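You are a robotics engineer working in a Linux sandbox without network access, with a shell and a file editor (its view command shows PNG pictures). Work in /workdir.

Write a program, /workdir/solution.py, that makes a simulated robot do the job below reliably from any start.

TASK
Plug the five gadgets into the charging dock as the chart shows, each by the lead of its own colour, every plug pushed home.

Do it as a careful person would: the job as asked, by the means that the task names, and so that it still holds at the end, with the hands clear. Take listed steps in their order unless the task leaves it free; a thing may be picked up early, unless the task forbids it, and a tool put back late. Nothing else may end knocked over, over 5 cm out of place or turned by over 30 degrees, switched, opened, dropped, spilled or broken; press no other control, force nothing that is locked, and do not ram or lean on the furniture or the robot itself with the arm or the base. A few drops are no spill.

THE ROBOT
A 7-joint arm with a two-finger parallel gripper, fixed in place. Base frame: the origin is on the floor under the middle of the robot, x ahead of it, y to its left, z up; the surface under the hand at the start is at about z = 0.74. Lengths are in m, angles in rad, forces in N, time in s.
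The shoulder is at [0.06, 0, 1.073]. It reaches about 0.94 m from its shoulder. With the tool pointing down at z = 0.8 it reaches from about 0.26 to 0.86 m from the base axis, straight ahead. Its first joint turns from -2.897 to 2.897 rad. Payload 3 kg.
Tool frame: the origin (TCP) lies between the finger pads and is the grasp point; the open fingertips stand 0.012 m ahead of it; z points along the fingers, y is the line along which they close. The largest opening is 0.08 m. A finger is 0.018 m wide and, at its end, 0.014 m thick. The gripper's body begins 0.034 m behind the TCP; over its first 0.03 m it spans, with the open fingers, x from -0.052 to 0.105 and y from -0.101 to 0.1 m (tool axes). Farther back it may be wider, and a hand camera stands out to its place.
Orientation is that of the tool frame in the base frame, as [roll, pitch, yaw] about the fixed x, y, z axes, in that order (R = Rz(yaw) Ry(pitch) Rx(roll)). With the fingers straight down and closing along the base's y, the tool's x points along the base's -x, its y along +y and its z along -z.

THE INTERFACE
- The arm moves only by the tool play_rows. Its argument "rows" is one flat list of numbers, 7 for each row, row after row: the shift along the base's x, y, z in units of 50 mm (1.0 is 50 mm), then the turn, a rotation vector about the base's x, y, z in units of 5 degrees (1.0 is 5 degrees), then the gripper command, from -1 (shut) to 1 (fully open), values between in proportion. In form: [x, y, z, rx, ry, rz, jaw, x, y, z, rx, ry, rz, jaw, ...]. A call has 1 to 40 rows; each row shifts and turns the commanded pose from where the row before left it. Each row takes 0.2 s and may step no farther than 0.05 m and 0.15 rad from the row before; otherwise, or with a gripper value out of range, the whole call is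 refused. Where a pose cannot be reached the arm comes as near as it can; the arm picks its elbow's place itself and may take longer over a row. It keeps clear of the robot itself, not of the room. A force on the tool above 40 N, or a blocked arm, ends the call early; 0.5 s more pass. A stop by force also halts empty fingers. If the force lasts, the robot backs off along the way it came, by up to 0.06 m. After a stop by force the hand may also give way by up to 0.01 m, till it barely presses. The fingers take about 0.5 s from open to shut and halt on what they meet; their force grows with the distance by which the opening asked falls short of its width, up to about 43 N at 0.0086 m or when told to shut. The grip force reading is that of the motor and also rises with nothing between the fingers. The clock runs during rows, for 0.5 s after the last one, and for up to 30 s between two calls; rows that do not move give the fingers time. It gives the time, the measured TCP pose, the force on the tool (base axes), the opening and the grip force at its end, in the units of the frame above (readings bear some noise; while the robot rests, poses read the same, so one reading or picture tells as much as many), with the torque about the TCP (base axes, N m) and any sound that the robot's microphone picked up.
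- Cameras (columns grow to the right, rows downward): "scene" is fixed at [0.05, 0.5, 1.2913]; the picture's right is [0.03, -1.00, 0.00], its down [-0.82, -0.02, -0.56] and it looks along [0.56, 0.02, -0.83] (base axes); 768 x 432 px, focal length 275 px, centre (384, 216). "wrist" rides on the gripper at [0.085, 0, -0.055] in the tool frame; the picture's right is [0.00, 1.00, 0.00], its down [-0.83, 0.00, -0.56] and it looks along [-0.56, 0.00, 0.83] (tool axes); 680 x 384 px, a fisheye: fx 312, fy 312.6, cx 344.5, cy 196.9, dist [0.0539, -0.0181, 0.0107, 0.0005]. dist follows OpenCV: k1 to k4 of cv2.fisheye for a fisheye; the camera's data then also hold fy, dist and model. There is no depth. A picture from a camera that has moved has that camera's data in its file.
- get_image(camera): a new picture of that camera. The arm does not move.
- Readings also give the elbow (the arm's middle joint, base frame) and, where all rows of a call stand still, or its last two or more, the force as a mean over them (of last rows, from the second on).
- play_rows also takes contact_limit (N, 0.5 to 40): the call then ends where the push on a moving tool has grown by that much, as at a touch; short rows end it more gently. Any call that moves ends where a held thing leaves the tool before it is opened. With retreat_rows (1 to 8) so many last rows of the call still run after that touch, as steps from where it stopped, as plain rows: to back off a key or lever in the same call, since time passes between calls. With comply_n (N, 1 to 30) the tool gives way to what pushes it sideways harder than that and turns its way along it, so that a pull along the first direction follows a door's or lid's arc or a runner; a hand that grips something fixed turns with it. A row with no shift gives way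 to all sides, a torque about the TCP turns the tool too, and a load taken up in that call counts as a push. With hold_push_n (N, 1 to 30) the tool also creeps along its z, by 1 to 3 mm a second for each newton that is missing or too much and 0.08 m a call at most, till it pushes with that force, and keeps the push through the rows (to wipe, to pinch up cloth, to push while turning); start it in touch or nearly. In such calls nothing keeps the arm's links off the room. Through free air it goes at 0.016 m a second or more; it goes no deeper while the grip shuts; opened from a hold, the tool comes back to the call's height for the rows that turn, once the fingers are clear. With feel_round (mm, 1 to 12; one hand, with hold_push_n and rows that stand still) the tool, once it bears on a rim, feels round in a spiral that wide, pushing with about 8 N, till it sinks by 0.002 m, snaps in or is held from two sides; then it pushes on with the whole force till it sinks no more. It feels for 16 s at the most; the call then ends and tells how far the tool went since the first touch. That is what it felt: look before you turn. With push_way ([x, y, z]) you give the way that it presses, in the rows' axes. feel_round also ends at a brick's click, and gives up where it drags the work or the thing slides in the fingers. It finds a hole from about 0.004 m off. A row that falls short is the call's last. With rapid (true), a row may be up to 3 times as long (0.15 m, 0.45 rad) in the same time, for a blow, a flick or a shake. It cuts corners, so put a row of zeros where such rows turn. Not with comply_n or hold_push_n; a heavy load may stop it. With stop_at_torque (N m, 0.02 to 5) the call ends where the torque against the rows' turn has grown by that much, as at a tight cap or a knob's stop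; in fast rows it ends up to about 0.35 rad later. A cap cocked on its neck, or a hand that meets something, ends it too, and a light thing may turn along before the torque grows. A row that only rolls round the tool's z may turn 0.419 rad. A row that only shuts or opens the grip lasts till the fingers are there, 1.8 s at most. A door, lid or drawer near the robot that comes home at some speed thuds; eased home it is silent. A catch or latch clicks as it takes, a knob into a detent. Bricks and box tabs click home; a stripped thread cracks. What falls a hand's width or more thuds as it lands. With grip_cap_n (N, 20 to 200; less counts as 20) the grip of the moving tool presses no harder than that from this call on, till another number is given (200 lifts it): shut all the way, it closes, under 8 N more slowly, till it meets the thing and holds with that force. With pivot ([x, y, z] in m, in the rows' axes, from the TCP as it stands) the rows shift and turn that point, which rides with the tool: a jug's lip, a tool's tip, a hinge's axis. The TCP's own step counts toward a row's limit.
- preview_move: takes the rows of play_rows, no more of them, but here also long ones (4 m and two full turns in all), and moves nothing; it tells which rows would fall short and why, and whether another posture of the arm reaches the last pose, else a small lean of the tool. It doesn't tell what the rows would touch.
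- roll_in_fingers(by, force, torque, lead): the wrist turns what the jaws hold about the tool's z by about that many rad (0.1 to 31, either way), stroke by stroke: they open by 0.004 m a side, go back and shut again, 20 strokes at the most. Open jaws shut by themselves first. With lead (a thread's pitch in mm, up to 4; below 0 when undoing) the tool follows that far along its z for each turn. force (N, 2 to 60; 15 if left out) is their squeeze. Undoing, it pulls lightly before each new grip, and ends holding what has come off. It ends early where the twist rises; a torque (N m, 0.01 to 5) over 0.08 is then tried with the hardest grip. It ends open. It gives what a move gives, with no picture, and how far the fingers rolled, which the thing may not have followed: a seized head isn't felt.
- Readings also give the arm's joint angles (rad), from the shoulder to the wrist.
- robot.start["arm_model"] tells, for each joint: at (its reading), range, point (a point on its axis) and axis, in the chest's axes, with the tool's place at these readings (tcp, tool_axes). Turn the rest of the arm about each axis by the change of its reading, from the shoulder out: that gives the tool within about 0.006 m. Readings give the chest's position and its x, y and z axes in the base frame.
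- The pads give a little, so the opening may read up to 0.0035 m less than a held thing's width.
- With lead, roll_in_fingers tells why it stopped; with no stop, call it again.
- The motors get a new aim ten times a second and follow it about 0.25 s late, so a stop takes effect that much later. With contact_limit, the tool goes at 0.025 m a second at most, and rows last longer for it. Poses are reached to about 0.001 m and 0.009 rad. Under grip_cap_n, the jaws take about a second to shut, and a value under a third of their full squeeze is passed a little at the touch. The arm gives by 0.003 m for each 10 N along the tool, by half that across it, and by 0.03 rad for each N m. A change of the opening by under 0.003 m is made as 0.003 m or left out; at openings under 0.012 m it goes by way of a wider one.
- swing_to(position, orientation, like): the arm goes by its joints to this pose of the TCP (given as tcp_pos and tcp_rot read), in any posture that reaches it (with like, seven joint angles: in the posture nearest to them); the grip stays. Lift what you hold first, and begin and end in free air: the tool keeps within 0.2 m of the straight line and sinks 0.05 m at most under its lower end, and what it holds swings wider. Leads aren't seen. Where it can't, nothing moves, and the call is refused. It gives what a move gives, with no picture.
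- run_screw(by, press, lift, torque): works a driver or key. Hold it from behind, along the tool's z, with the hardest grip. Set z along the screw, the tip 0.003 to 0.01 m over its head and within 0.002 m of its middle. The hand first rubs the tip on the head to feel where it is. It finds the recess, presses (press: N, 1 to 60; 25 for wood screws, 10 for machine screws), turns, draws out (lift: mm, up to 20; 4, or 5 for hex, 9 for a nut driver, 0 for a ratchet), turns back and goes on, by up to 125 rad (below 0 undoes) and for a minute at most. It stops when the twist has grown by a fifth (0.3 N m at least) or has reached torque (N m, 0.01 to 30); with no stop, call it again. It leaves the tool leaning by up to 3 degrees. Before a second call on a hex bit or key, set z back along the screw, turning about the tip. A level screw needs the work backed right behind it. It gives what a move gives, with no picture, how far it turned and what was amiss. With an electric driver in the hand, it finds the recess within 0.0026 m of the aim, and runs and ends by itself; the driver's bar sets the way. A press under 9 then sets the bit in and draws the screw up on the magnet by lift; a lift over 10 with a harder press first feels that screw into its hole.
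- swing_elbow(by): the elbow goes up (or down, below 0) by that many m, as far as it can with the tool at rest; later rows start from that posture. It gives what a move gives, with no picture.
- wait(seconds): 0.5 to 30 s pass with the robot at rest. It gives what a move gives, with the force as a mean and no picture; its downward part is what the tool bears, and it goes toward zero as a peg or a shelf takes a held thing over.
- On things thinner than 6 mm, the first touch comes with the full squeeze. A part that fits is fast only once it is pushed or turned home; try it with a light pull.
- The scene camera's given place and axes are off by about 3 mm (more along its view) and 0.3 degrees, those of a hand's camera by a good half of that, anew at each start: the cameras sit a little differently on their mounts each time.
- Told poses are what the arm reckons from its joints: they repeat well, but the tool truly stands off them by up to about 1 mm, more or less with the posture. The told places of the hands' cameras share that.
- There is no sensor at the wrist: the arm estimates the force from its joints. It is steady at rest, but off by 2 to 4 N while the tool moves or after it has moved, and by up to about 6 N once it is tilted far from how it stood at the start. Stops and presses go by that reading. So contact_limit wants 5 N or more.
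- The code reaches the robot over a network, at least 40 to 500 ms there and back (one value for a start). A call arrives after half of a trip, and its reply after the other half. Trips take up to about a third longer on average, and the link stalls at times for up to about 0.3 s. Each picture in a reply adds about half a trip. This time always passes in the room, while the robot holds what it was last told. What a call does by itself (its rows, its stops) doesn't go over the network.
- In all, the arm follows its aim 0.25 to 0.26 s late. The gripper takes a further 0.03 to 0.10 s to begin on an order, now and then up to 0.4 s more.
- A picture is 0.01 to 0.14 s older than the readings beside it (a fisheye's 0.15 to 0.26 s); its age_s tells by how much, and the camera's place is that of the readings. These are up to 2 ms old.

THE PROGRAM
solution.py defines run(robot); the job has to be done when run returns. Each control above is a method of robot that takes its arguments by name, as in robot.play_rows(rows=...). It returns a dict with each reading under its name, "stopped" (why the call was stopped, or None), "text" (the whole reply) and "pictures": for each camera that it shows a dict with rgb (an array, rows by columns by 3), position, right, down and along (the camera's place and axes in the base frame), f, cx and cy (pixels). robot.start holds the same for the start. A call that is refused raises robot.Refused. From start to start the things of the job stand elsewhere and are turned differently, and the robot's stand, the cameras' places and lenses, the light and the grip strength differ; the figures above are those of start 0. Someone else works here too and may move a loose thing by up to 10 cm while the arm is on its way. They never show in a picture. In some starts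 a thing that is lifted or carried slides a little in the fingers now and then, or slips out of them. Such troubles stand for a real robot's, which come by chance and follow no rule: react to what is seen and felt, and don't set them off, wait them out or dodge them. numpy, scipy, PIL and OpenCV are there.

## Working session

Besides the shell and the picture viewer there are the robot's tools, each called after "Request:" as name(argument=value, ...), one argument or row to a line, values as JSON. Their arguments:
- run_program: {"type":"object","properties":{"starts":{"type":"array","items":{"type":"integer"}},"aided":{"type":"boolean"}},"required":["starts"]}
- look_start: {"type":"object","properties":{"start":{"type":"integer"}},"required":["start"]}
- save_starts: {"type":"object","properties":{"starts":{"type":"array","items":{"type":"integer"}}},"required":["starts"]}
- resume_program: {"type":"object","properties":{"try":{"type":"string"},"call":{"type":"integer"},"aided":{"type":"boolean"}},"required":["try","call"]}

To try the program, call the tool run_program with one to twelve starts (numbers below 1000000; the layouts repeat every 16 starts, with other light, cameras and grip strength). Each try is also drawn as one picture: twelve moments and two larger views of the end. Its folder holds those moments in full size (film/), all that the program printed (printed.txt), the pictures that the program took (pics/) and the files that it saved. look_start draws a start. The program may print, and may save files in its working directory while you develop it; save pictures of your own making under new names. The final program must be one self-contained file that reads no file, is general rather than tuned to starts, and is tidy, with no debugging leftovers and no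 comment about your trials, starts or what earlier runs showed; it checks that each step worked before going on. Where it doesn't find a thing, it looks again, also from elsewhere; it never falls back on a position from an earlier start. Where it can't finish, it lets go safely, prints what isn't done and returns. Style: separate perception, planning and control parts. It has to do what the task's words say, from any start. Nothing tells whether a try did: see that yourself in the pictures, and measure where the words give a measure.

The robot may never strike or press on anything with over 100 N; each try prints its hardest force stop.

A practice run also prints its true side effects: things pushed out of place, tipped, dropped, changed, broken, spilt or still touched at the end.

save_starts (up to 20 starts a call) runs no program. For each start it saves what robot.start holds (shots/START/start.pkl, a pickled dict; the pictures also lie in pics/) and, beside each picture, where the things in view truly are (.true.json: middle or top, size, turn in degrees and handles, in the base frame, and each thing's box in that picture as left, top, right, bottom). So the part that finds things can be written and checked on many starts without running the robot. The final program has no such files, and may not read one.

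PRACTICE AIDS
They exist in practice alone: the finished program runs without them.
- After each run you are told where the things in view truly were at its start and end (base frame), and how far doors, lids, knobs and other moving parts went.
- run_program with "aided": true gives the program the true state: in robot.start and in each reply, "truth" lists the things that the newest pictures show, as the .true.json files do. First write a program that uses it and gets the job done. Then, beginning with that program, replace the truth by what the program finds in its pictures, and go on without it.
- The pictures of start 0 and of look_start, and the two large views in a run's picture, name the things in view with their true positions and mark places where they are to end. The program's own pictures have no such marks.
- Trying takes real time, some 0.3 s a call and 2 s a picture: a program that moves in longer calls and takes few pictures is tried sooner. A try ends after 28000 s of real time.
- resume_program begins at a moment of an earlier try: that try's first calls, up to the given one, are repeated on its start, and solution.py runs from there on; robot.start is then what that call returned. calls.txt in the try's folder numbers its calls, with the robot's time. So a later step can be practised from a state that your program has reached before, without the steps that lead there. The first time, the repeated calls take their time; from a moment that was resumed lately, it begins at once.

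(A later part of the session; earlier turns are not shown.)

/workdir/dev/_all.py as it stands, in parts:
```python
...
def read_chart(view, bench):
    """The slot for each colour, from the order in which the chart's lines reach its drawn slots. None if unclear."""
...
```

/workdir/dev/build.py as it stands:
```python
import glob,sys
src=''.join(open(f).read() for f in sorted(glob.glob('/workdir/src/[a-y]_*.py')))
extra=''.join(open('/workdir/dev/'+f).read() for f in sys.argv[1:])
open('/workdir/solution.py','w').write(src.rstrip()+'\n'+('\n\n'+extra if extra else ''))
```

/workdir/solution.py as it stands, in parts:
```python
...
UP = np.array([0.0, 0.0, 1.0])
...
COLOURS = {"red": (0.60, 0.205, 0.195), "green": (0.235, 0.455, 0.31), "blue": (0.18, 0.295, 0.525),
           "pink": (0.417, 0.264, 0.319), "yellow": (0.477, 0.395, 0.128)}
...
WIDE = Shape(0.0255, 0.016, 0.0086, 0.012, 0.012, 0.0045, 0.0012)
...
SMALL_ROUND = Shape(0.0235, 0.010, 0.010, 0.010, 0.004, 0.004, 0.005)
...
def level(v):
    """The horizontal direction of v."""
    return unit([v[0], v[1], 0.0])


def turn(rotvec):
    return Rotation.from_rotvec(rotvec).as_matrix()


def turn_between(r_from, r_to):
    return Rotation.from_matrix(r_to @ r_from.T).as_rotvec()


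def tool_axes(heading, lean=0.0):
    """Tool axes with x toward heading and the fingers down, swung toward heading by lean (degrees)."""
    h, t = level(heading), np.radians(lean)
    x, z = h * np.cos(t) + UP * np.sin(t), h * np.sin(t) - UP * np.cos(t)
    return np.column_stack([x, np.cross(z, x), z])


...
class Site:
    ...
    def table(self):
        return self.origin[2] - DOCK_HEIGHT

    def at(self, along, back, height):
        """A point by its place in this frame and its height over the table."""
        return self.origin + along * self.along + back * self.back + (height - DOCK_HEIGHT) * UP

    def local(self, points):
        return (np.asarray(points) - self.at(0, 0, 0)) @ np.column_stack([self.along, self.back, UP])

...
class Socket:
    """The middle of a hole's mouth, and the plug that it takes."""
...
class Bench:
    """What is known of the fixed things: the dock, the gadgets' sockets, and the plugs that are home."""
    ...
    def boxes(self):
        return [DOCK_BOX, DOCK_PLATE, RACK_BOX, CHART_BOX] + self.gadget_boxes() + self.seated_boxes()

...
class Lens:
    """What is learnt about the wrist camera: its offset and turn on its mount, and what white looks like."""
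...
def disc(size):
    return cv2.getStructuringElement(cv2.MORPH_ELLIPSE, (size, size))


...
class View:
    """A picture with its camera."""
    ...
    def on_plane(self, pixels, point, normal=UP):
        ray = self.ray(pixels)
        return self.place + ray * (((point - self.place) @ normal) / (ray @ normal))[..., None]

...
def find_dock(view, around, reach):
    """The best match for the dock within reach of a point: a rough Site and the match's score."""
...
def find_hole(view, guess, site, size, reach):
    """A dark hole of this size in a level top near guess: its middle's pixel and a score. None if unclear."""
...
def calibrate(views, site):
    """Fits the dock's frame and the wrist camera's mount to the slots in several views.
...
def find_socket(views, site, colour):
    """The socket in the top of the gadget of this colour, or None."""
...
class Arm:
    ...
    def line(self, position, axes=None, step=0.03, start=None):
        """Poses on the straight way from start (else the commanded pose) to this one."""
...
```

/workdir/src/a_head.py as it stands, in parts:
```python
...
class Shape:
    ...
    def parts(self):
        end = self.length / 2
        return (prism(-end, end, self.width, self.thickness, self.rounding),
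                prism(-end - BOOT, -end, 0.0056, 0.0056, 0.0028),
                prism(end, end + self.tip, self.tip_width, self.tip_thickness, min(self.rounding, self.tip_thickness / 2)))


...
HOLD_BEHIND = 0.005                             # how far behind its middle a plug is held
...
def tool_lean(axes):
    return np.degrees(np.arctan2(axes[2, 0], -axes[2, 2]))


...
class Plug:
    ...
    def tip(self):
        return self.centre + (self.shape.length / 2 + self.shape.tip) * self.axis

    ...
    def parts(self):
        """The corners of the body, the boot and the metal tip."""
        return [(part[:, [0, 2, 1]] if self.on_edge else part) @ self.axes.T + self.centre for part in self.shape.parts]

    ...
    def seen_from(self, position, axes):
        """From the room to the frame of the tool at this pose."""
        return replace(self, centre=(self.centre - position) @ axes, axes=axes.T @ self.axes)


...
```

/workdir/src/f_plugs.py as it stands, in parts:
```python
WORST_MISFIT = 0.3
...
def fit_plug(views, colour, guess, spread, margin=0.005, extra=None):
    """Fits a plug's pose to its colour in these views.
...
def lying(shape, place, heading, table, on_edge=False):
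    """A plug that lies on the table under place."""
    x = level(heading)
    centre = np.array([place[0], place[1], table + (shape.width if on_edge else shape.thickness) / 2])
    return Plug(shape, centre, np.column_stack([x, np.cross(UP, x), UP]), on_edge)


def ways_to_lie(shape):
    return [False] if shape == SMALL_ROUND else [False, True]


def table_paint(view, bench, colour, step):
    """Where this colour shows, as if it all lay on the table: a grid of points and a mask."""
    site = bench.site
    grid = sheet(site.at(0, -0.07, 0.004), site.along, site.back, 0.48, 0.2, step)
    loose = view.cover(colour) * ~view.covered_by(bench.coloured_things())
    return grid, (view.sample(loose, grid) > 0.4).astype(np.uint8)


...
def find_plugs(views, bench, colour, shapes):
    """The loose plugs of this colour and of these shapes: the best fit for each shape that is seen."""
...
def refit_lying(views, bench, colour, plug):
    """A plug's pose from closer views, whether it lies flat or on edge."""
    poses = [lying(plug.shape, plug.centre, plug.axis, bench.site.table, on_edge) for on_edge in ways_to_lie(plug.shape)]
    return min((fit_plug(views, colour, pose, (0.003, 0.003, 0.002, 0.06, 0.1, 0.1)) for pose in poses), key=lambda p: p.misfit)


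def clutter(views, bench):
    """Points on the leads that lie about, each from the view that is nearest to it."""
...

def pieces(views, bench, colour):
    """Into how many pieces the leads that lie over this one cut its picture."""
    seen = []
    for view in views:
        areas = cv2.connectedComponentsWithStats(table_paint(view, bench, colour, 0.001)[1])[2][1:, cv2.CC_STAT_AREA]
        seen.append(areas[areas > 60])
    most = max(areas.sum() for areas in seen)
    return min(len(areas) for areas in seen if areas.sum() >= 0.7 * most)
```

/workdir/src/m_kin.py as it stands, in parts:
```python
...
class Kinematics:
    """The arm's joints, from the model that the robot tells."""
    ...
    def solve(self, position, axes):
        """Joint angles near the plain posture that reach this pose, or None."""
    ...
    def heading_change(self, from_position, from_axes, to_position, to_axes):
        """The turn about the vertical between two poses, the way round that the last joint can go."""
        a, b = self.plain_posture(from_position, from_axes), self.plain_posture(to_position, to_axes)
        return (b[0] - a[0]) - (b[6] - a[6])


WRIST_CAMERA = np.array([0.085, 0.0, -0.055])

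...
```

View /workdir/dev/a.png

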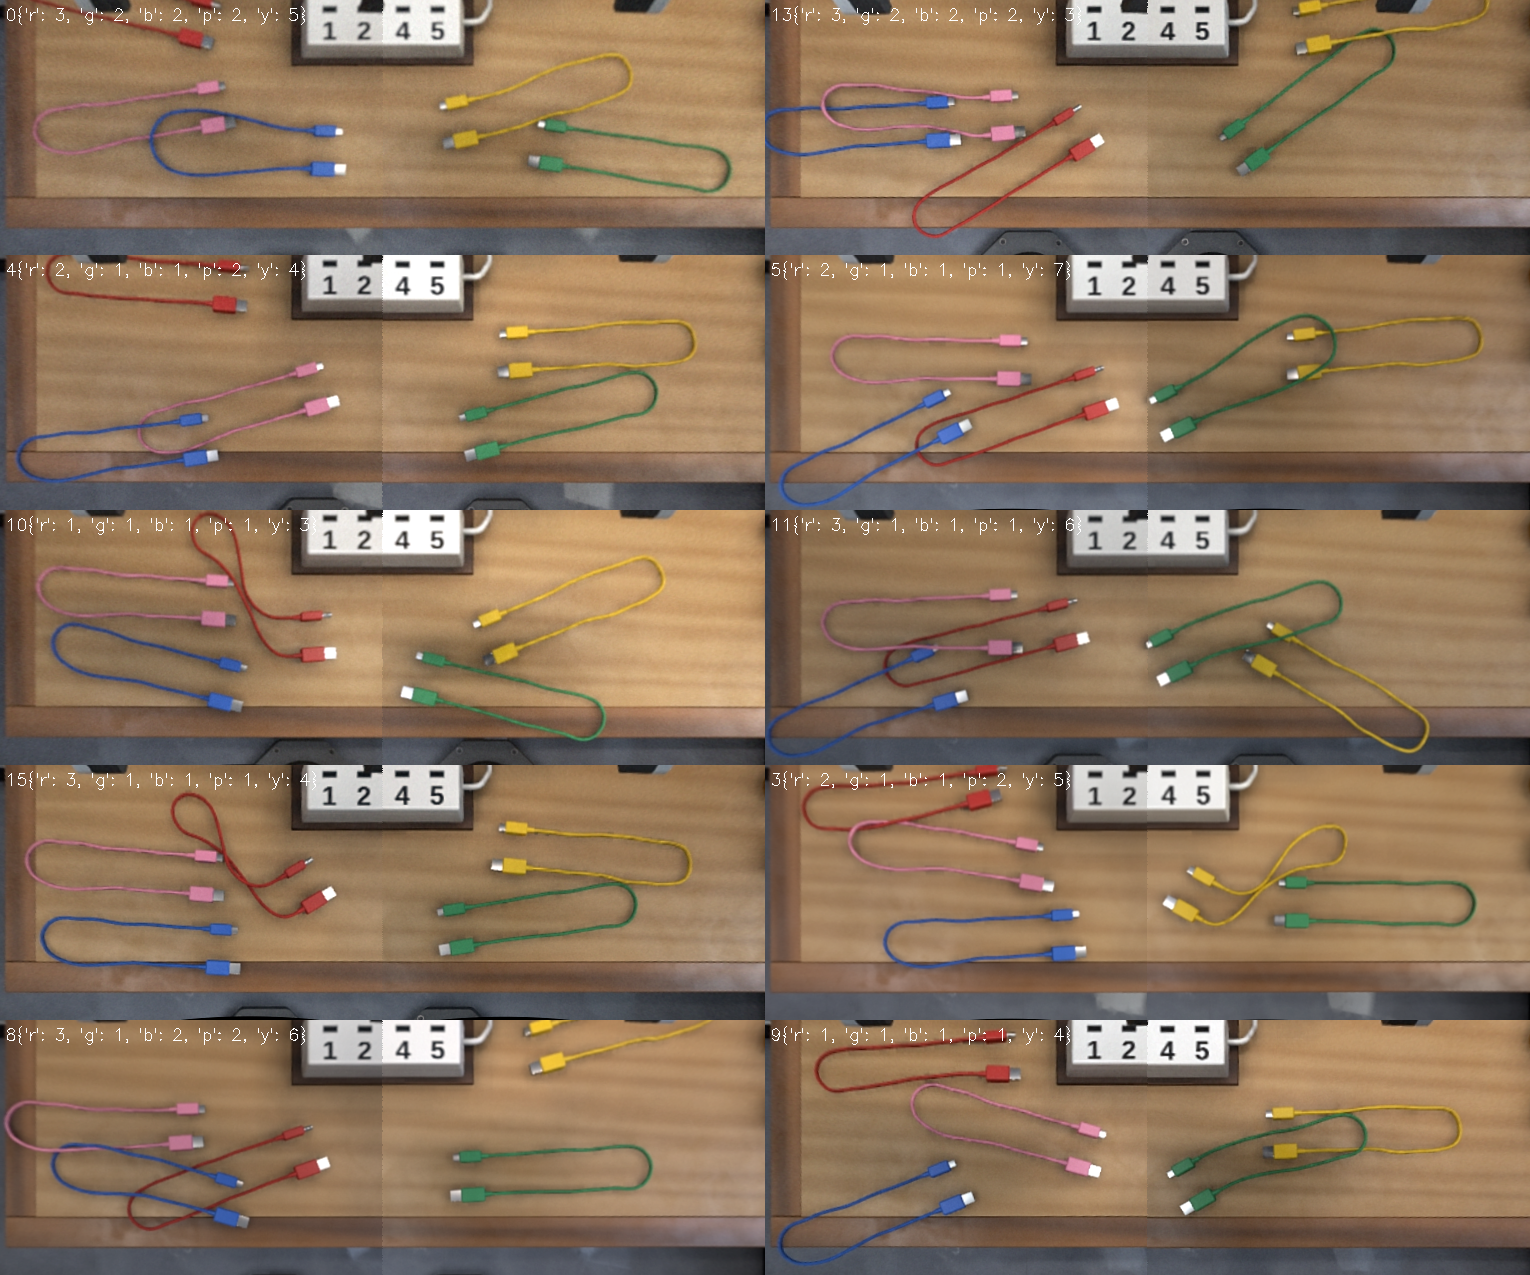

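```bash
cd /workdir; python3 - <<'E'
s=open('src/f_plugs.py').read()
i=s.index("def pieces(")
s=s[:i]+'''def crossings_over(views, bench, colour, plug):
    """How often the lead of this plug passes under other leads."""
    view = min(views, key=lambda v: np.linalg.norm(v.place - plug.centre))
    grid, own = table_paint(view, bench, colour, 0.001)
    others = np.max([table_paint(view, bench, other, 0.001)[1] for other in COLOURS if other != colour], 0)
    heaps = cv2.connectedComponents(own | cv2.dilate(others, disc(7)))[1]
    under_plug = heaps[np.linalg.norm(grid - plug.centre, axis=2) < 0.008].max()
    areas = cv2.connectedComponentsWithStats(own * (heaps == under_plug))[2][1:, cv2.CC_STAT_AREA]
    return int((areas > 40).sum()) - 1


'''
open('src/f_plugs.py','w').write(s)

s=open('src/m_kin.py').read()
i=s.index("WRIST_CAMERA =")
s=s[:i-1]+'''    def line(self, start, goal, step=0.03):
        """Poses on the straight way from one pose to another, at most a row apart."""
        (p0, r0), (p1, r1) = start, goal
        swing = self.heading_change(p0, r0, p1, r1)
        rest = turn_between(r0, turn(-swing * UP) @ r1)
        count = int(max(1, np.ceil(np.linalg.norm(p1 - p0) / step), np.ceil((abs(swing) + np.linalg.norm(rest)) / 0.13)))
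        return [(p0 + (p1 - p0) * s, turn(swing * s * UP) @ turn(rest * s) @ r0) for s in np.arange(1, count + 1) / count]

    def reaches(self, *poses):
        return all(self.solve(*pose) is not None for pose in poses)


'''
open('src/m_kin.py','w').write(s)
E
cat > src/n_room.py <<'E'
# The hand in the tool's axes: palm, the box behind it, camera and wrist, each by a low and a high corner.
HAND = np.array([[[-0.032, -0.101, -0.11], [0.032, 0.101, -0.034]], [[-0.052, -0.045, -0.13], [0.0, 0.045, -0.045]],
                 [[0.03, -0.025, -0.11], [0.106, 0.025, -0.048]], [[-0.05, -0.05, -0.26], [0.05, 0.05, -0.11]]])
HAND_CORNERS = np.array([corner for box in HAND for corner in itertools.product(*box.T)])
WRIST_CAMERA = np.array([0.085, 0.0, -0.055])
FINGER_ENDS = np.array([[-0.009, 0.0, 0.012], [0.009, 0.0, 0.012]])


def finger_boxes(opening):
    inner, outer = opening / 2, opening / 2 + 0.017
    return np.array([[[-0.009, inner, -0.034], [0.009, outer, 0.012]], [[-0.009, -outer, -0.034], [0.009, -inner, 0.012]]])


def box_distance(points, boxes):
    """How far each point is from the nearest of these boxes; negative inside."""
    beyond = np.abs(points[:, None] - boxes.mean(1)) - (boxes[:, 1] - boxes[:, 0]) / 2
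    return (np.linalg.norm(np.maximum(beyond, 0), axis=2) + np.minimum(beyond.max(2), 0)).min(1)


def box_surface(box):
    """Points on the top and the sides of a box."""
    step = 0.007 if np.prod(box[1] - box[0]) < 0.002 else 0.03
    points = np.stack(np.meshgrid(*[np.linspace(a, b, int((b - a) / step) + 2) for a, b in box.T]), -1).reshape(-1, 3)
    return points[(points == box[1]).any(1) | (points == box[0])[:, :2].any(1)]


class Room:
    """What the hand has to keep off: the fixed things, the table, and if it can, the leads that lie about."""

    def __init__(self, bench, loose=np.zeros((0, 3))):
        self.site, self.loose, self.boxes = bench.site, loose, np.array(bench.boxes())
        surface = np.vstack([box_surface(box) for box in self.boxes])
        self.fixed = self.site.at(0, 0, 0) + surface @ np.array([self.site.along, self.site.back, UP])

    def clearance(self, pose, opening):
        """The hand's distance from the fixed things and, fingers apart, from the table."""
        position, axes = pose
        near = self.fixed[np.linalg.norm(self.fixed - (position - 0.1 * axes[:, 2]), axis=1) < 0.19]
        gaps = box_distance((near - position) @ axes, np.vstack([HAND, finger_boxes(opening)]))
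        return min(gaps.min(initial=1.0), (position[2] + HAND_CORNERS @ axes[2]).min() - self.site.table)

    def plug_clearance(self, plug):
        return box_distance(self.site.local(np.vstack(plug.parts())), self.boxes).min()

    def in_the_way(self, pose, boxes, margin):
        """How many points of the leads lie within a margin of these boxes of the tool."""
        position, axes = pose
        near = self.loose[np.linalg.norm(self.loose - position, axis=1) < 0.16]
        return int((box_distance((near - position) @ axes, boxes) < margin).sum())

    def crowding(self, place, radius):
        return int((np.linalg.norm((self.loose - place)[:, :2], axis=1) < radius).sum())


def viewpoint(place, heading, lean):
    """The tool's pose that puts the wrist camera at this place. It looks straight down at a lean of 34."""
    axes = tool_axes(heading, lean)
    return place - axes @ WRIST_CAMERA, axes


def raised(pose, by):
    return pose[0] + by * UP, pose[1]


def plan_route(room, kinematics, start, goal, opening, lowest, held=None):
    """Up, across and down, as low as the room allows but with the TCP at least this high: the corners of the way."""
    for height in room.site.table + np.arange(lowest, 0.4, 0.02):
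        rise, fall = (raised(pose, max(0.0, height - pose[0][2])) for pose in (start, goal))
        across = kinematics.line(rise, fall, 0.02)
        limit = min(0.008, room.clearance(rise, opening), room.clearance(fall, opening))
        if limit <= 0 or any(room.clearance(pose, opening) < limit for pose in across):
            continue
        carried = [held.carried(*pose) for pose in across] if held else []
        if all(room.plug_clearance(plug) > 0.006 and plug.tip[2] > room.site.table + 0.008 for plug in carried):
            return [rise, fall, goal]
    return None


E
cat > src/o_plan.py <<'E'
TAKE_LEAN = 46.0                # the hand's lean over a lying plug; its back just clears the table
PROP_ANGLE = 9.0                # how far from upright a plug stands when it is set on its tip
PLAY = 0.005                    # between each finger and the plug, as the hand comes down round it
CAGE = 0.0025                   # the same, while the hand shifts its hold
TETHER = 0.22                   # how far from its seated end a lead's other end is worked on


def hold_angle(grip):
    """How far a held plug points away from the fingers' direction, toward the camera, in degrees."""
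    return np.degrees(np.arctan2(grip.axis[0], grip.axis[2]))


def grasp_pose(plug, lean, floor, shift=0.0):
    """The tool's pose round a lying plug, with the fingers' lowest edge at the height of floor."""
    axes = tool_axes(plug.axis, lean)
    lowest = FINGER_ENDS[0 if lean > 0 else 1] if abs(lean) > 5 else FINGER_ENDS.mean(0)
    place = plug.hold + shift * level(plug.axis)
    return np.array([place[0], place[1], floor]) - axes @ lowest, axes


def upright_pose(grip, tip, heading, tilt=0.0):
    """The tool's pose that puts the held plug's tip at this place, tilted from upright toward heading."""
    axes = tool_axes(heading, tilt - hold_angle(grip))
    return tip - axes @ grip.tip, axes


def plan_grasps(room, kinematics, plug):
    """Ways to take a lying plug, the best first, each as a pose and whether the plug has to be taken anew."""
    opening, underside = plug.across + 2 * PLAY, max(room.site.table, plug.centre[2] - plug.height / 2 - 0.001)
    options = []
    for lean, floor, shift in itertools.product((TAKE_LEAN, 0, 20, -20), (0.0015, 0.004), (0, 0.006, 0.012, -0.006)):
        if lean == TAKE_LEAN and (shift or floor > 0.002):
            continue
        pose = grasp_pose(plug, lean, underside + floor, shift)
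        touched = room.in_the_way(pose, finger_boxes(opening + 0.002), 0.001) + room.in_the_way(pose, HAND, 0.001) / 4
        cost = (0 if lean == TAKE_LEAN else 2 + abs(lean) / 10) + 600 * floor + 150 * abs(shift) + min(touched, 30) / 2
        options.append((cost, len(options), pose, lean != TAKE_LEAN))
    for _, _, pose, interim in sorted(options):
        if min(room.clearance(raised(pose, h), opening) for h in (0, 0.02, 0.05)) > 0.003 \
                and kinematics.reaches(pose, raised(pose, 0.05)):
            yield pose, interim


def work_spots(room, near, heading, anchor):
    """Places and headings on the table's free front, the nearest and least turned first."""
    site, spots = room.site, []
    for along, back in itertools.product(np.arange(-0.24, 0.25, 0.02), (-0.09, -0.11, -0.13, -0.15, -0.17)):
        place = site.at(along, back, 0)
        if anchor is None or np.linalg.norm((place - anchor)[:2]) < TETHER:
            for degrees in range(-105, 106, 15):
                turned = np.degrees(np.arccos(np.clip(site.heading(degrees) @ level(heading), -1, 1)))
                cost = np.linalg.norm((place - near)[:2]) / 0.04 + turned / 40 + abs(degrees) / 120
                spots.append((cost, place, site.heading(degrees)))
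    return sorted(spots, key=lambda spot: spot[0])


def cheapest(options, extra_cost):
    """Of options sorted by a first cost, the one with the least whole cost. extra_cost gives None to rule one out."""
    best = (np.inf, None)
    for cost, *option in options:
        if cost >= best[0]:
            break
        extra = extra_cost(best[0] - cost, *option)
        if extra is not None and cost + extra < best[0]:
            best = (cost + extra, option)
    return best[1]


def plan_lay_down(room, kinematics, plug, anchor):
    """Where to lay a plug so that the leaning hand has room round it: the plug as it will lie, or None."""
    opening = plug.across + 2 * CAGE

    def extra_cost(budget, place, heading):
        laid = lying(plug.shape, place, heading, room.site.table, plug.on_edge)
        poses = [grasp_pose(laid, lean, room.site.table + 0.0015) for lean in (0, TAKE_LEAN)]
        cost = sum(room.crowding(place + s * heading, 0.016) for s in (-0.02, 0, 0.02)) / 3
        cost += room.in_the_way(poses[1], finger_boxes(opening), 0.006) / 2 + room.in_the_way(poses[1], HAND, 0.002) / 8
        if cost < budget and min(room.clearance(pose, opening) for pose in poses) > 0.006 and kinematics.reaches(*poses):
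            return cost
        return None

    spot = cheapest(work_spots(room, plug.centre, plug.axis, anchor), extra_cost)
    return spot and lying(plug.shape, *spot, room.site.table, plug.on_edge)


def plan_pivot(room, kinematics, grip, pose, anchor, tilt):
    """Where to set a held plug on its tip to turn it in the fingers: the tool's pose, or None."""
    def extra_cost(budget, place, heading):
        first = upright_pose(grip, place, heading, tilt)
        last = (first[0] + 0.022 * heading - 0.003 * UP, first[1])
        cost = room.crowding(place, 0.016) / 2 + (room.in_the_way(first, HAND, 0.002) + room.in_the_way(last, HAND, 0.002)) / 8
        if cost < budget and min(room.clearance(p, grip.across) for p in (first, raised(last, 0.003))) > 0.002 \
                and kinematics.reaches(first, last, raised(first, 0.03)):
            return cost
        return None

    spot = cheapest(work_spots(room, grip.carried(*pose).centre, pose[1][:, 0], anchor), extra_cost)
    return spot and upright_pose(grip, *spot, tilt)


def plan_insertion(room, kinematics, grip, socket):
    """The heading with which the hand has most room to put the held plug into this socket, or None."""
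    if grip.shape == SMALL_ROUND:
        choices = (0, -30, 30, -60, 60, -90, 90)
    else:
        choices = (-90, 90) if grip.on_edge else (0,)
    options = []
    for degrees in choices:
        heading = room.site.heading(degrees)
        home, over = (upright_pose(grip, socket.place + h * UP, heading) for h in (-grip.shape.tip, 0.03))
        gap = room.clearance(home, grip.across + 2 * CAGE)
        if gap > 0.002 and kinematics.reaches(home, over):
            options.append((min(gap, 0.008) - abs(degrees) * 1e-5, degrees))
    return room.site.heading(max(options)[1]) if options else None


def best_hold_angle(room, kinematics, grip, socket):
    """The angle in the fingers to aim for: one that will do for this socket even if it is missed by some."""
    def works(angle):
        axes = tool_axes([1, 0, 0], angle) * [1, -1, -1]
        axis = np.array([np.sin(np.radians(angle)), 0, np.cos(np.radians(angle))])
        axes = np.column_stack([axis, grip.axes[:, 1], np.cross(axis, grip.axes[:, 1])])
        turned = replace(grip, centre=grip.hold + HOLD_BEHIND * axis, axes=axes)
        return plan_insertion(room, kinematics, turned, socket) is not None

    angles = np.arange(2, 31, 4)
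    good = np.array([works(angle) for angle in angles], float)
    return float(angles[np.argmax(np.convolve(good, [1, 3, 1], "same") - np.abs(angles - 13) / 100)])


class TapSearch:
    """Where a hole may be, after taps that missed it. Offsets are across and along the camera's line of sight."""

    def __init__(self, window):
        self.window = np.array(window)
        self.grid = np.stack(np.meshgrid(*[np.arange(-0.004, 0.00401, 0.0002)] * 2), -1)
        spread = (self.grid / (0.0005, 0.0008)) ** 2
        self.belief = np.exp(-spread.sum(2) / 2) + 0.03 * np.exp(-spread.sum(2) / 12)

    def _finds(self, offset):
        return np.exp(-(((self.grid - offset) / self.window) ** 4).sum(2))

    def missed(self, offset):
        self.belief = self.belief * (1 - 0.85 * self._finds(offset))

    def next(self):
        chance = cv2.filter2D(self.belief, -1, self._finds(np.zeros(2)), borderType=cv2.BORDER_CONSTANT)
        return self.grid[np.unravel_index(chance.argmax(), chance.shape)]


E
sed -i '/axes = tool_axes(\[1, 0, 0\], angle)/d' src/o_plan.py
cat > src/s_arm.py <<'E'
# ======================================================================================================
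# Control
# ======================================================================================================

class Setback(Exception):
    """A step did not work; the job looks again and starts that plug anew."""


class Arm:
    """Moves the tool to poses. Rows count from the commanded pose, so that is kept beside the measured one."""

    def __init__(self, robot):
        self.robot, self.kinematics = robot, Kinematics(robot.start)
        self.lens, self.jaw = Lens(), 1.0
        self._read(robot.start)
        self.aim = self.pose

    def _read(self, reply):
        self.position = np.array(reply["tcp_pos"], float)
        self.axes = Rotation.from_euler("xyz", reply["tcp_rot"]).as_matrix()
        self.force = np.array(reply["wrist_force"], float)
        self.opening = float(reply["gripper_width"])
        self.squeeze = float(reply["grasp_force"])
        self.joints = np.array(reply["joint angles"], float)
        self.text = reply.get("text") or ""
        self.stopped = reply.get("stopped")

    @property
    def pose(self):
        return self.position, self.axes

    def follow(self, poses, **options):
        """Goes through these poses, a row for each. False if that was cut short."""
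        for first in range(0, len(poses), 40):
            rows = []
            for position, axes in poses[first:first + 40]:
                rows += [*(position - self.aim[0]) / 0.05, *np.degrees(turn_between(self.aim[1], axes)) / 5, self.jaw]
                self.aim = (position, axes)
            self._read(self.robot.play_rows(rows=[float(v) for v in rows], **options))
            if self.stopped or "out of reach" in self.text:
                self.aim = self.pose
                return False
        return True

    def move(self, *poses, step=0.03, **options):
        """Goes to these poses one after the other, on straight ways."""
        path = [self.aim]
        for pose in poses:
            if np.linalg.norm(pose[0] - path[-1][0]) + np.linalg.norm(turn_between(path[-1][1], pose[1])) > 1e-6:
                path += self.kinematics.line(path[-1], pose, step)
        return self.follow(path[1:], **options)

    def shift(self, by, **options):
        return self.move((self.aim[0] + by, self.aim[1]), **options)

    def reach(self, pose, within=0.0003, **options):
        """Goes to a pose nearby, and makes up for what the tool is off by."""
        for _ in range(3):
            self.aim = self.pose
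            if not self.move(pose, **options):
                return False
            if np.linalg.norm((self.position - pose[0])[:2]) < within:
                break
        self.aim = self.pose
        return True

    def rest(self, rows=2, **options):
        return self.follow([self.aim] * rows, **options)

    def set_jaws(self, opening):
        self.jaw = float(np.clip(opening / 0.04 - 1, -1, 1))

    def jaws(self, opening):
        self.set_jaws(opening)
        self.rest(3)

    def straighten(self):
        """Brings a posture that has wandered back to the plain one. The hand has to be in free air."""
        plain = self.kinematics.solve(*self.aim)
        if plain is None or np.abs(plain - self.joints).max() < 0.3:
            return
        orientation = Rotation.from_matrix(self.aim[1]).as_euler("xyz")
        try:
            self._read(self.robot.swing_to(position=self.aim[0].tolist(), orientation=orientation.tolist(), like=plain.tolist()))
        except self.robot.Refused:
            return
        self.aim = self.pose

    def look(self):
        self.rest(1)
        return View(self.robot.get_image(camera="wrist")["pictures"]["wrist"], self.lens)


E
cat > src/t_skills.py <<'E'
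class Handling:
    """Takes one plug from the table into its socket."""

    def __init__(self, arm, bench, loose, colour, socket, anchor):
        self.arm, self.kinematics, self.bench = arm, arm.kinematics, bench
        self.room, self.table = Room(bench, loose), bench.site.table
        self.colour, self.socket, self.anchor = colour, socket, anchor
        self.grip = None

    def plug_in(self, plug):
        self.take(plug)
        self.stand_up()
        self.insert()

    # -- moving ---------------------------------------------------------------------------------------

    def carry(self, goal, lowest):
        """Brings the held plug to a pose, and gives up if its cord holds it back."""
        arm = self.arm
        route = plan_route(self.room, self.kinematics, arm.aim, goal, self.grip.across, lowest, self.grip)
        if route is None:
            raise Setback("there is no free way for the plug")
        if not arm.move(*route, contact_limit=12):
            raise Setback("the plug was held up on its way")
        self.check_grip()

    def touch_down(self, depth):
        """Lowers the tool till it touches."""
        if self.arm.shift(-depth * UP, step=0.004, contact_limit=5):
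            raise Setback("nothing was touched")

    def check_grip(self):
        if abs(self.arm.opening + 0.0011 - self.grip.across) > 0.0015:
            raise Setback("the plug is not between the fingers as it should be")

    # -- taking ---------------------------------------------------------------------------------------

    def take(self, plug):
        """Ends with the plug held flat on the table by the leaning hand."""
        arm = self.arm
        for _ in range(2):
            pose, interim = next(plan_grasps(self.room, self.kinematics, plug), (None, None))
            if pose is None:
                raise Setback("the hand has no room round the plug")
            over = raised(pose, 0.05)
            if np.linalg.norm(turn_between(arm.axes, over[1])) < 0.2 and np.linalg.norm(arm.position - over[0]) < 0.02:
                break
            arm.set_jaws(0.05)
            route = plan_route(self.room, self.kinematics, arm.aim, over, 0.05, 0.16)
            if route is None or not arm.move(*route):
                raise Setback("the hand did not get over the plug")
            plug = refit_lying([arm.look()], self.bench, self.colour, plug)
            note("over", plug, interim)
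            if plug.misfit > WORST_MISFIT:
                raise Setback("the plug is no longer where it was")
        else:
            pose, interim = next(plan_grasps(self.room, self.kinematics, plug), (pose, interim))
        arm.set_jaws(plug.across + 2 * PLAY)
        arm.reach(raised(pose, 0.025), 0.0006)
        if not arm.move(pose, step=0.005, contact_limit=7) and arm.position[2] > pose[0][2] + 0.003:
            raise Setback("the fingers did not get down beside the plug")
        if interim:
            self.shut_on(plug)
            plug = self.lay_down_and_lean()
        self.align_and_shut(plug)

    def shut_on(self, plug):
        """Shuts the fingers; they square the plug, flat or on edge."""
        arm = self.arm
        arm.jaws(0)
        on_edge = min(ways_to_lie(plug.shape), key=lambda way: abs(replace(plug, on_edge=way).across - 0.0011 - arm.opening))
        middle = plug.centre - ((plug.centre - arm.position) @ arm.axes[:, 1]) * arm.axes[:, 1]
        squared = lying(plug.shape, middle, np.cross(arm.axes[:, 1], UP), plug.centre[2] - plug.height / 2, on_edge)
        self.grip = squared.seen_from(*arm.pose)
        note("shut", self.grip, arm.opening, arm.squeeze)
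        self.check_grip()

    def lay_down_and_lean(self):
        """Lays the plug where there is room, and leans the hand round it while the loosened fingers keep it there."""
        arm = self.arm
        self.room.loose = self.room.loose[np.linalg.norm(self.room.loose - self.grip.carried(*arm.pose).centre, axis=1) > 0.03]
        plug = plan_lay_down(self.room, self.kinematics, self.grip.carried(*arm.pose), self.anchor)
        if plug is None:
            raise Setback("there is no room to lay the plug down")
        axes = plug.axes @ self.grip.axes.T
        down = (plug.centre - axes @ self.grip.centre, axes)
        self.carry(raised(down, 0.012), 0.04)
        arm.move(down, step=0.004, contact_limit=6)
        arm.jaws(plug.across + 2 * CAGE)
        self.grip = None
        leans = np.linspace(tool_lean(arm.axes), TAKE_LEAN, 12)
        if not arm.move(*[grasp_pose(plug, lean, self.table + 0.002) for lean in leans], step=0.003):
            raise Setback("the hand could not lean round the plug")
        return plug

    def align_and_shut(self, plug):
        """Looks at the plug between the open fingers, moves along it to the right place, and shuts."""
        arm = self.arm
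        plug = fit_plug([arm.look()], self.colour, lying(plug.shape, plug.centre, plug.axis, self.table, plug.on_edge),
                        (0.005, 0.002, 0.0005, 0.1, 0.04, 0.1), 0.009)
        note("caged", plug)
        if plug.misfit > WORST_MISFIT:
            raise Setback("the plug has left the fingers")
        pose = grasp_pose(plug, TAKE_LEAN, self.table + 0.0015)
        arm.reach((pose[0], arm.axes), 0.0007)
        self.shut_on(plug)
        self.measure_grip(arm.look(), (0.003, 0.0005, 0.0005, 0.01, 0.03, 0.02))

    def measure_grip(self, view, spread, extra=None):
        guess = self.grip.carried(*self.arm.pose)
        plug = fit_plug([view], self.colour, guess, spread, 0.006, extra)
        self.grip = plug.seen_from(*self.arm.pose)
        note("grip", self.grip)
        if plug.misfit > WORST_MISFIT:
            raise Setback("the plug does not sit in the fingers as it should")

    # -- turning it in the fingers --------------------------------------------------------------------

    def stand_up(self):
        """Turns the plug in the fingers till the hand can put it upright into its socket."""
        wanted = best_hold_angle(self.room, self.kinematics, self.grip, self.socket)
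        for _ in range(3):
            self.pivot(wanted)
            angle = hold_angle(self.grip)
            if abs(angle - wanted) < 12 and plan_insertion(self.room, self.kinematics, self.grip, self.socket) is not None:
                return
        raise Setback("the plug would not turn in the fingers")

    def pivot(self, wanted):
        """Presses the plug's tip on the table and, with a light grip, moves the hand on over it."""
        arm, angle = self.arm, hold_angle(self.grip)
        tilt = np.clip((angle - wanted) / 2, -PROP_ANGLE, PROP_ANGLE)
        pose = plan_pivot(self.room, self.kinematics, self.grip, arm.pose, self.anchor, tilt)
        if pose is None:
            raise Setback("there is no room to turn the plug")
        self.carry(raised(pose, 0.01), 0.045)
        free = arm.force[2]
        self.touch_down(0.018)
        note("touch", self.grip.carried(*arm.pose).tip[2] - self.table)
        arm.rest(3, grip_cap_n=20)
        for _ in range(5):
            missing = 15 - (arm.force[2] - free)
            if missing > 1.5:
                arm.shift(-missing / 3500 * UP, step=0.002)
        lever = np.linalg.norm(self.grip.tip - self.grip.hold)
        stroke = lever * (np.sin(np.radians(tilt)) + np.sin(np.radians(angle - wanted - tilt)))
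        note("press", arm.force[2] - free, stroke, wanted)
        arm.shift((stroke + np.sign(stroke) * 0.002) * level(arm.axes[:, 0]), step=0.002)
        note("stroked", arm.force[2] - free)
        arm.shift(0.02 * UP, step=0.01, grip_cap_n=200)
        self.check_grip()
        axes = turn([0, np.radians(wanted - angle), 0]) @ self.grip.axes
        self.grip = replace(self.grip, centre=self.grip.hold + HOLD_BEHIND * axes[:, 0], axes=axes)
        self.measure_grip(arm.look(), (0.002, 0.0005, 0.001, 0.01, 0.2, 0.02))

    # -- putting it in --------------------------------------------------------------------------------

    def insert(self):
        arm, site, socket = self.arm, self.bench.site, self.socket
        heading = plan_insertion(self.room, self.kinematics, self.grip, socket)
        self.carry(upright_pose(self.grip, socket.place + 0.025 * UP, heading), 0.08)
        arm.reach(upright_pose(self.grip, socket.place + 0.025 * UP, heading), 0.001)
        view, seen_at = arm.look(), arm.pose
        self.measure_grip(view, (0.003, 0.0005, 0.001, 0.01, 0.08, 0.02))
        hole, found = socket.place, find_hole(view, socket.place, site, socket.shape.hole, 0.003)
        if found:
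            hole = view.on_plane(found[0], socket.place)
        note("hole", site.local(hole) - site.local(socket.place), found and found[1])
        beside = hole + (0.008 * site.back if socket.shape == WIDE else -0.0115 * np.sign(site.local(hole)[0] + 0.01) * site.along)
        axes = arm.axes
        arm.move((beside + 0.006 * UP - axes @ self.grip.tip, axes), step=0.01)
        free = arm.force[2]
        self.touch_down(0.012)
        touched = arm.pose
        note("touch", self.grip.carried(*touched).tip[2] - hole[2], arm.force[2] - free)

        def off_the_top(plug):
            return [(plug.seen_from(*seen_at).carried(*touched).tip[2] - hole[2]) / 0.0001]

        plug = fit_plug([view], self.colour, self.grip.carried(*seen_at), (0.003, 0.0005, 0.001, 0.01, 0.08, 0.02), 0.006, off_the_top)
        self.grip = plug.seen_from(*seen_at)
        note("grip", self.grip)
        arm.shift(0.004 * UP)
        self.tap_in(hole, heading, free)
        self.push_home(hole, free)
        self.let_go()

    def tip_offset(self, hole):
        return self.grip.carried(*self.arm.pose).tip - hole

    def tap_in(self, hole, heading, free):
        """Taps round the hole's likeliest place till the tip sinks in."""
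        arm, plane = self.arm, np.array([np.cross(UP, heading), heading])
        search = TapSearch((0.0005, 0.0007) if self.socket.shape == WIDE else (0.0009, 0.0009))
        for _ in range(20):
            aim = search.next()
            arm.reach(upright_pose(self.grip, hole + aim @ plane + 0.0025 * UP, heading))
            arm.shift(-0.0065 * UP, step=0.003)
            if self.tip_offset(hole)[2] < -0.0005 and arm.force[2] - free < 11:
                arm.shift(-0.002 * UP)
            offset = self.tip_offset(hole)
            note("tap", aim, plane @ offset, offset[2], arm.force[2] - free)
            if offset[2] < -0.0017:
                return
            search.missed(plane @ offset)
            arm.shift((hole[2] + 0.0025 - (self.grip.carried(*arm.aim).tip[2])) * UP)
        raise Setback("the plug did not find the hole")

    def push_home(self, hole, free):
        arm, snapped = self.arm, False
        column = arm.position
        for _ in range(25):
            depth, push = -self.tip_offset(hole)[2], arm.force[2] - free
            note("push", depth, push, snapped, arm.position - column, arm.force)
            if push > 31 or (snapped and push > 15):
                break
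            sideways = (column - arm.position) * (1, 1, 0)
            arm.shift(0.5 * sideways - max(0.0015, min(0.005, self.grip.shape.tip - depth)) * UP, step=0.002)
            snapped = snapped or "snap" in arm.text
        arm.shift((arm.position - arm.aim[0]) * (0, 0, 1))
        if not snapped and depth < self.grip.shape.tip - 0.001:
            raise Setback("the plug did not go home")

    def let_go(self):
        self.arm.jaws(self.grip.across + 2 * CAGE)
        self.grip = None
        self.arm.shift(0.06 * UP, step=0.01)


E
cat > src/u_job.py <<'E'
# ======================================================================================================
# The job
# ======================================================================================================

# Places of the wrist camera (along, back, height in the dock's frame) with the hand's heading and lean.
SURVEY_VIEWS = ((0, -0.11, 0.29, 0, 0), (-0.15, -0.03, 0.27, -65, 0), (-0.03, -0.03, 0.24, 0, 0), (0.17, 0, 0.29, 85, 0),
                (0, -0.07, 0.26, 0, -28))
TABLE_VIEWS = ((0.15, -0.135, 0.33, 0, 15), (-0.15, -0.135, 0.33, 0, 15))


class Job:
    def __init__(self, robot):
        self.robot, self.arm = robot, Arm(robot)
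        self.bench = self.chart = None

    def look_from(self, site, along, back, height, heading, lean):
        arm = self.arm
        goal = viewpoint(site.at(along, back, height), site.heading(heading), lean)
        arm.move(raised(arm.aim, max(0.0, min(goal[0][2], site.table + 0.24) - arm.aim[0][2])))
        arm.set_jaws(0.08)
        arm.move(goal)
        return arm.look()

    def survey(self):
        arm = self.arm
        site = max((find_dock(View(p), (0.45, 0.25), 0.45) for p in self.robot.start["pictures"].values()), key=lambda f: f[1])[0]
        arm.move(raised(arm.aim, max(0.0, 1.02 - arm.position[2])))
        position, axes = viewpoint(site.at(0, -0.12, 0.32), site.heading(0), 0)
        arm.move((np.array([position[0], position[1], arm.aim[0][2]]), axes))
        arm.straighten()
        views = [self.look_from(site, *SURVEY_VIEWS[0])]
        site = find_dock(views[0], site.origin, 0.1)[0]
        views += [self.look_from(site, *place) for place in SURVEY_VIEWS[1:]]
        site, arm.lens, _ = calibrate(views, site)
        self.bench = Bench(site, {colour: find_socket(views, site, colour) for colour in COLOURS})
        self.chart = read_chart(views[-1], self.bench)

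    def look_over_table(self):
        site = self.bench.site
        places = sorted(TABLE_VIEWS, key=lambda place: np.linalg.norm(site.at(*place[:3]) - self.arm.position))
        views = [self.look_from(site, *places[0])]
        self.arm.straighten()
        return views + [self.look_from(site, *places[1])]

    def slot(self, colour):
        return Socket(self.bench.site.slot(self.chart[colour]), WIDE)

    def is_home(self, socket):
        return any(np.linalg.norm(socket.place - seated.place) < 0.005 for seated in self.bench.seated)

    def next_plug(self, views):
        """The small plug of a lead that is half done, else the wide plug of a lead that lies on top."""
        sockets = self.bench.sockets
        open_leads = sorted((c for c in COLOURS if not self.is_home(sockets[c])), key=lambda c: sockets[c].place[2])
        for colour in open_leads:
            if self.is_home(self.slot(colour)):
                plug = find_plugs(views, self.bench, colour, [sockets[colour].shape]).get(sockets[colour].shape)
                return colour, plug
        options = []
        for colour in open_leads:
            plug = find_plugs(views, self.bench, colour, [WIDE, sockets[colour].shape]).get(WIDE)
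            if plug:
                options.append((crossings_over(views, self.bench, colour, plug), len(options), colour, plug))
                if options[-1][0] == 0:
                    break
        return min(options)[2:]

    def do_next_plug(self):
        views = self.look_over_table()
        colour, plug = self.next_plug(views)
        note("next", colour, plug)
        wide = plug.shape == WIDE
        socket = self.slot(colour) if wide else self.bench.sockets[colour]
        Handling(self.arm, self.bench, clutter(views, self.bench), colour, socket, None if wide else self.slot(colour).place).plug_in(plug)
        self.bench.seated.append(socket)


E
cat > dev/d1.py <<'E'
import pickle,base64
np.set_printoptions(precision=1,suppress=True,linewidth=200)
DEV={'calls':0,'job':None,'truth':None,'log':open('log.txt','w')}
def _f(a):
    j=DEV['job']
    if isinstance(a,Plug):
        k=('W' if a.shape==WIDE else 'r' if a.shape==SMALL_ROUND else 's')+('E' if a.on_edge else '')
        if np.linalg.norm(a.centre)<0.1: return '%s a=%.1f yaw=%.1f hold%s tip%s m%.2f'%(k,hold_angle(a),np.degrees(a.axis[1]),a.hold*1000,a.tip*1000,a.misfit)
        s=j.bench.site; return '%s %s hd%.0f p%.0f m%.2f'%(k,s.local(a.centre)*1000,np.degrees(np.arctan2(a.axis@s.along,-a.axis@s.back)),np.degrees(a.axis[2]),a.misfit)
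    if isinstance(a,np.ndarray): return str(a*1000 if np.abs(a).max()<0.2 else a)
    if isinstance(a,(float,np.floating)): return '%.1fmm'%(a*1000) if abs(a)<0.05 else '%.2f'%a
    return str(a)
def note(*a):
    DEV['log'].write('[%d t%.0f] '%(DEV['calls'],DEV.get('t',0))+' '.join(_f(x) for x in a)+'\n'); DEV['log'].flush()
class Spy:
    def __init__(s,r): s.r=r; s.start=r.start; s.Refused=r.Refused
    def __getattr__(s,n):
        def f(**k):
            o=getattr(s.r,n)(**k); DEV['calls']+=1; DEV['t']=o.get('time',DEV.get('t',0))
            if n=='get_image' and o.get('truth') and DEV.get('h') and DEV['h'].grip is not None:
                h=DEV['h']; nm=('wide ' if h.grip.shape==WIDE else 'small ')+h.colour+' plug'
                for t in o['truth']:
                    if t['name']==nm: note('   truth hold~',(np.array(t['centre'])-h.arm.position)@h.arm.axes,'tilt',t['tilt'],'lean',tool_lean(h.arm.axes),'foot',t['foot_top_z'])
            if o.get('stopped') and not (k.get('contact_limit',99)<8): note('STOP',o['stopped'][:100],o['wrist_force'])
            if 'out of reach' in (o.get('text') or ''): note('SHORT',[l for l in o['text'].split('\n') if 'reach' in l],o['joint angles'])
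            return o
        return f
_hi=Handling.__init__
def _h(s,*a): _hi(s,*a); DEV['h']=s
Handling.__init__=_h
def save(job):
    pickle.dump(dict(calls=DEV['calls'],origin=job.bench.site.origin,yaw=job.bench.site.yaw,mount=job.arm.lens.mount,white=job.arm.lens.white,chart=job.chart,
      sockets={c:(s.place,s.shape==SMALL_ROUND) for c,s in job.bench.sockets.items()},seated=[(s.place,s.shape==WIDE,s.shape==SMALL_ROUND) for s in job.bench.seated],model=job.arm.kinematics.__dict__),open('state%d.pkl'%DEV['calls'],'wb'))
def run(robot):
    robot=Spy(robot); job=DEV['job']=Job(robot); job.survey()
    pickle.dump((job.bench.site.origin,job.bench.site.yaw,job.arm.lens.mount,job.arm.lens.white),open('cal.pkl','wb'))
    try:
        for k in range(NPLUGS):
            save(job); job.do_next_plug()
        job.look_over_table()
    except Setback as e:
        note('SETBACK',e); print('SETBACK',e); job.arm.look(); robot.get_image(camera='scene')
    print('seated',len(job.bench.seated))
NPLUGS=2
E
cd dev; python3 build.py d1.py; python3 -m pyflakes ../solution.py 2>&1 | head
```

```text
python3.13: No module named pyflakes
```

Request:
run_program(
  starts=[0],
  aided=true,
)

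```text
start 0: the program ran to its end; ended at 68 s after 38 calls; force stops 0; side effects: dock lead green a is still touched; picture: runs/023_start0/film.png
truly, at the start (base frame, m): red lead middle [0.278, 0.75, 0.742]; wide red plug middle [0.317, 0.641, 0.744], turned 37.0 degrees; small red plug middle [0.354, 0.662, 0.745], turned -69.0 degrees; green lead middle [0.581, 0.187, 0.742]; wide green plug middle [0.497, 0.266, 0.744], turned -110.0 degrees; small green plug middle [0.532, 0.29, 0.744], turned 124.0 degrees; blue lead middle [0.259, 0.536, 0.743]; wide blue plug middle [0.318, 0.437, 0.744], turned 20.0 degrees; small blue plug middle [0.348, 0.467, 0.744], turned -56.0 degrees; pink lead middle [0.187, 0.64, 0.742]; wide pink plug middle [0.267, 0.556, 0.744], turned -26.0 degrees; small pink plug middle [0.291, 0.591, 0.744], turned -36.0 degrees; yellow lead middle [0.561, 0.315, 0.742]; wide yellow plug middle [0.45, 0.351, 0.744], turned 142.0 degrees; small yellow plug middle [0.474, 0.385, 0.744], turned 143.0 degrees; music player middle [0.529, 0.557, 0.798], turned -45.0 degrees
truly, at the end (base frame, m): red lead middle [0.278, 0.75, 0.742]; wide red plug middle [0.317, 0.641, 0.744], turned 37.0 degrees; small red plug middle [0.354, 0.662, 0.745], turned -69.0 degrees; green lead middle [0.581, 0.186, 0.742]; wide green plug middle [0.497, 0.266, 0.745], turned 18.0 degrees; small green plug middle [0.532, 0.29, 0.744], turned 126.0 degrees; blue lead middle [0.259, 0.536, 0.743]; wide blue plug middle [0.318, 0.437, 0.744], turned 20.0 degrees; small blue plug middle [0.348, 0.467, 0.744], turned -56.0 degrees; pink lead middle [0.187, 0.64, 0.742]; wide pink plug middle [0.267, 0.556, 0.744], turned -26.0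 degrees; small pink plug middle [0.291, 0.591, 0.744], turned -36.0 degrees; yellow lead middle [0.561, 0.315, 0.742]; wide yellow plug middle [0.45, 0.351, 0.744], turned 142.0 degrees; small yellow plug middle [0.474, 0.385, 0.744], turned 143.0 degrees; pocket torch middle [0.639, 0.447, 0.804], turned -45.0 degrees
SETBACK there is no room to turn the plug
seated 0
```

```bash
cd /workdir; cat runs/023_start0/log.txt; ls runs/023_start0; tail -3 runs/023_start0/calls.txt | cut -c1-200
```

```text
[24 t42] next green W [ 184.8 -149.9    4.2] hd-99 p-0 m0.06
[27 t50] over W [ 184.7 -149.6    3.5] hd-99 p-2 m0.04 False
[31 t54] caged W [ 184.4 -149.4    4.2] hd-99 p-0 m0.06
[33 t57] shut W a=-136.2 yaw=0.0 hold[-0.  -0.  17.6] tip[-20.6  -0.   -3.9] m0.00 14.9mm 43.00
[35 t58]    truth hold~ [-2.3 -0.1 14. ] tilt 90 lean 46.18 foot [0.74, 0.749]
[35 t58] grip W a=-137.4 yaw=-0.6 hold[-0.4 -0.3 17.4] tip[-20.5  -0.6  -4.5] m0.23
[35 t58] SETBACK there is no room to turn the plug
[37 t68]    truth hold~ [-2.3 -0.1 14. ] tilt 90 lean 46.18 foot [0.74, 0.749]
[38 t68]    truth hold~ [-2.3 -0.1 14. ] tilt 90 lean 46.18 foot [0.74, 0.749]
cal.pkl
calls.txt
film
film.png
log.txt
pics
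printed.txt
solution.py
state18.pkl
36 67.7 s play_rows
37 67.8 s get_image
38 68.0 s get_image
```

```bash
cd /workdir; sed -i 's/np.cross(arm.axes\[:, 1\], UP), plug.centre/np.cross(UP, arm.axes[:, 1]), plug.centre/; s/self.table + 0.0015/self.table + 0.001/' src/t_skills.py; sed -i 's/(0.0015, 0.004), (0, 0.006/(0.001, 0.004), (0, 0.006/; s/room.site.table + 0.0015/room.site.table + 0.001/' src/o_plan.py; cd dev; python3 build.py d1.py
```

```text
(no output)
```

Request:
run_program(
  starts=[0],
  aided=true,
)

```text
start 0: the program ran to its end; ended at 80 s after 48 calls; force stops 0; side effects: dock lead green a is still touched; picture: runs/024_start0/film.png
truly, at the start (base frame, m): red lead middle [0.278, 0.75, 0.742]; wide red plug middle [0.317, 0.641, 0.744], turned 37.0 degrees; small red plug middle [0.354, 0.662, 0.745], turned -69.0 degrees; green lead middle [0.581, 0.187, 0.742]; wide green plug middle [0.497, 0.266, 0.744], turned -110.0 degrees; small green plug middle [0.532, 0.29, 0.744], turned 124.0 degrees; blue lead middle [0.259, 0.536, 0.743]; wide blue plug middle [0.318, 0.437, 0.744], turned 20.0 degrees; small blue plug middle [0.348, 0.467, 0.744], turned -56.0 degrees; pink lead middle [0.187, 0.64, 0.742]; wide pink plug middle [0.267, 0.556, 0.744], turned -26.0 degrees; small pink plug middle [0.291, 0.591, 0.744], turned -36.0 degrees; yellow lead middle [0.561, 0.315, 0.742]; wide yellow plug middle [0.45, 0.351, 0.744], turned 142.0 degrees; small yellow plug middle [0.474, 0.385, 0.744], turned 143.0 degrees; music player middle [0.529, 0.557, 0.798], turned -45.0 degrees
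truly, at the end (base frame, m): red lead middle [0.278, 0.75, 0.742]; wide red plug middle [0.317, 0.641, 0.744], turned 37.0 degrees; small red plug middle [0.354, 0.662, 0.745], turned -69.0 degrees; green lead middle [0.493, 0.2, 0.779]; wide green plug middle [0.46, 0.274, 0.78], turned -46.0 degrees; small green plug middle [0.528, 0.291, 0.745], turned -155.0 degrees; blue lead middle [0.259, 0.536, 0.743]; wide blue plug middle [0.318, 0.437, 0.744], turned 20.0 degrees; small blue plug middle [0.348, 0.467, 0.744], turned -56.0 degrees; pink lead middle [0.187, 0.64, 0.742]; wide pink plug middle [0.267, 0.556, 0.744], turned -26.0 degrees; small pink plug middle [0.291, 0.591, 0.744], turned -36.0 degrees; yellow lead middle [0.561, 0.315, 0.742]; wide yellow plug middle [0.45, 0.351, 0.744], turned -173.0 degrees; small yellow plug middle [0.474, 0.385, 0.744], turned 143.0 degrees; pocket torch middle [0.639, 0.447, 0.804], turned -45.0 degrees
SETBACK the plug does not sit in the fingers as it should
seated 0
```

```bash
cd /workdir; cat $(ls -d runs/* | tail -1)/log.txt
```

```text
[24 t44] next green W [ 185.1 -150.1    4.2] hd-99 p-0 m0.06
[27 t54] over W [ 184.1 -149.7    3.6] hd-99 p-2 m0.04 False
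[31 t59] caged W [ 183.8 -149.5    4.2] hd-99 p-1 m0.06
[34 t62] shut W a=44.0 yaw=-0.0 hold[-7.   0.  10.2] tip[13.7  0.  31.6] m0.00 14.9mm 43.30
[36 t63]    truth hold~ [-2.2 -0.2 13.9] tilt 90 lean 46.01 foot [0.74, 0.749]
[36 t63] grip W a=43.7 yaw=0.3 hold[-6.9 -0.4 10.1] tip[13.7 -0.3 31.6] m0.04
[38 t70] touch -0.6mm
[41 t74] press 15.70 15.2mm 14.00
[42 t76] stroked 7.30
[45 t78]    truth hold~ [-8.2  0.2 14.8] tilt 18 lean -34.72 foot [0.757, 0.803]
[45 t78] grip W a=1.6 yaw=-0.7 hold[-10.   -0.4  10.6] tip[-9.2 -0.7 40.3] m0.46
[45 t78] SETBACK the plug does not sit in the fingers as it should
[47 t80]    truth hold~ [-8.2  0.1 14.8] tilt 18 lean -34.72 foot [0.757, 0.803]
[48 t80]    truth hold~ [-8.2  0.1 14.8] tilt 18 lean -34.72 foot [0.757, 0.803]
```

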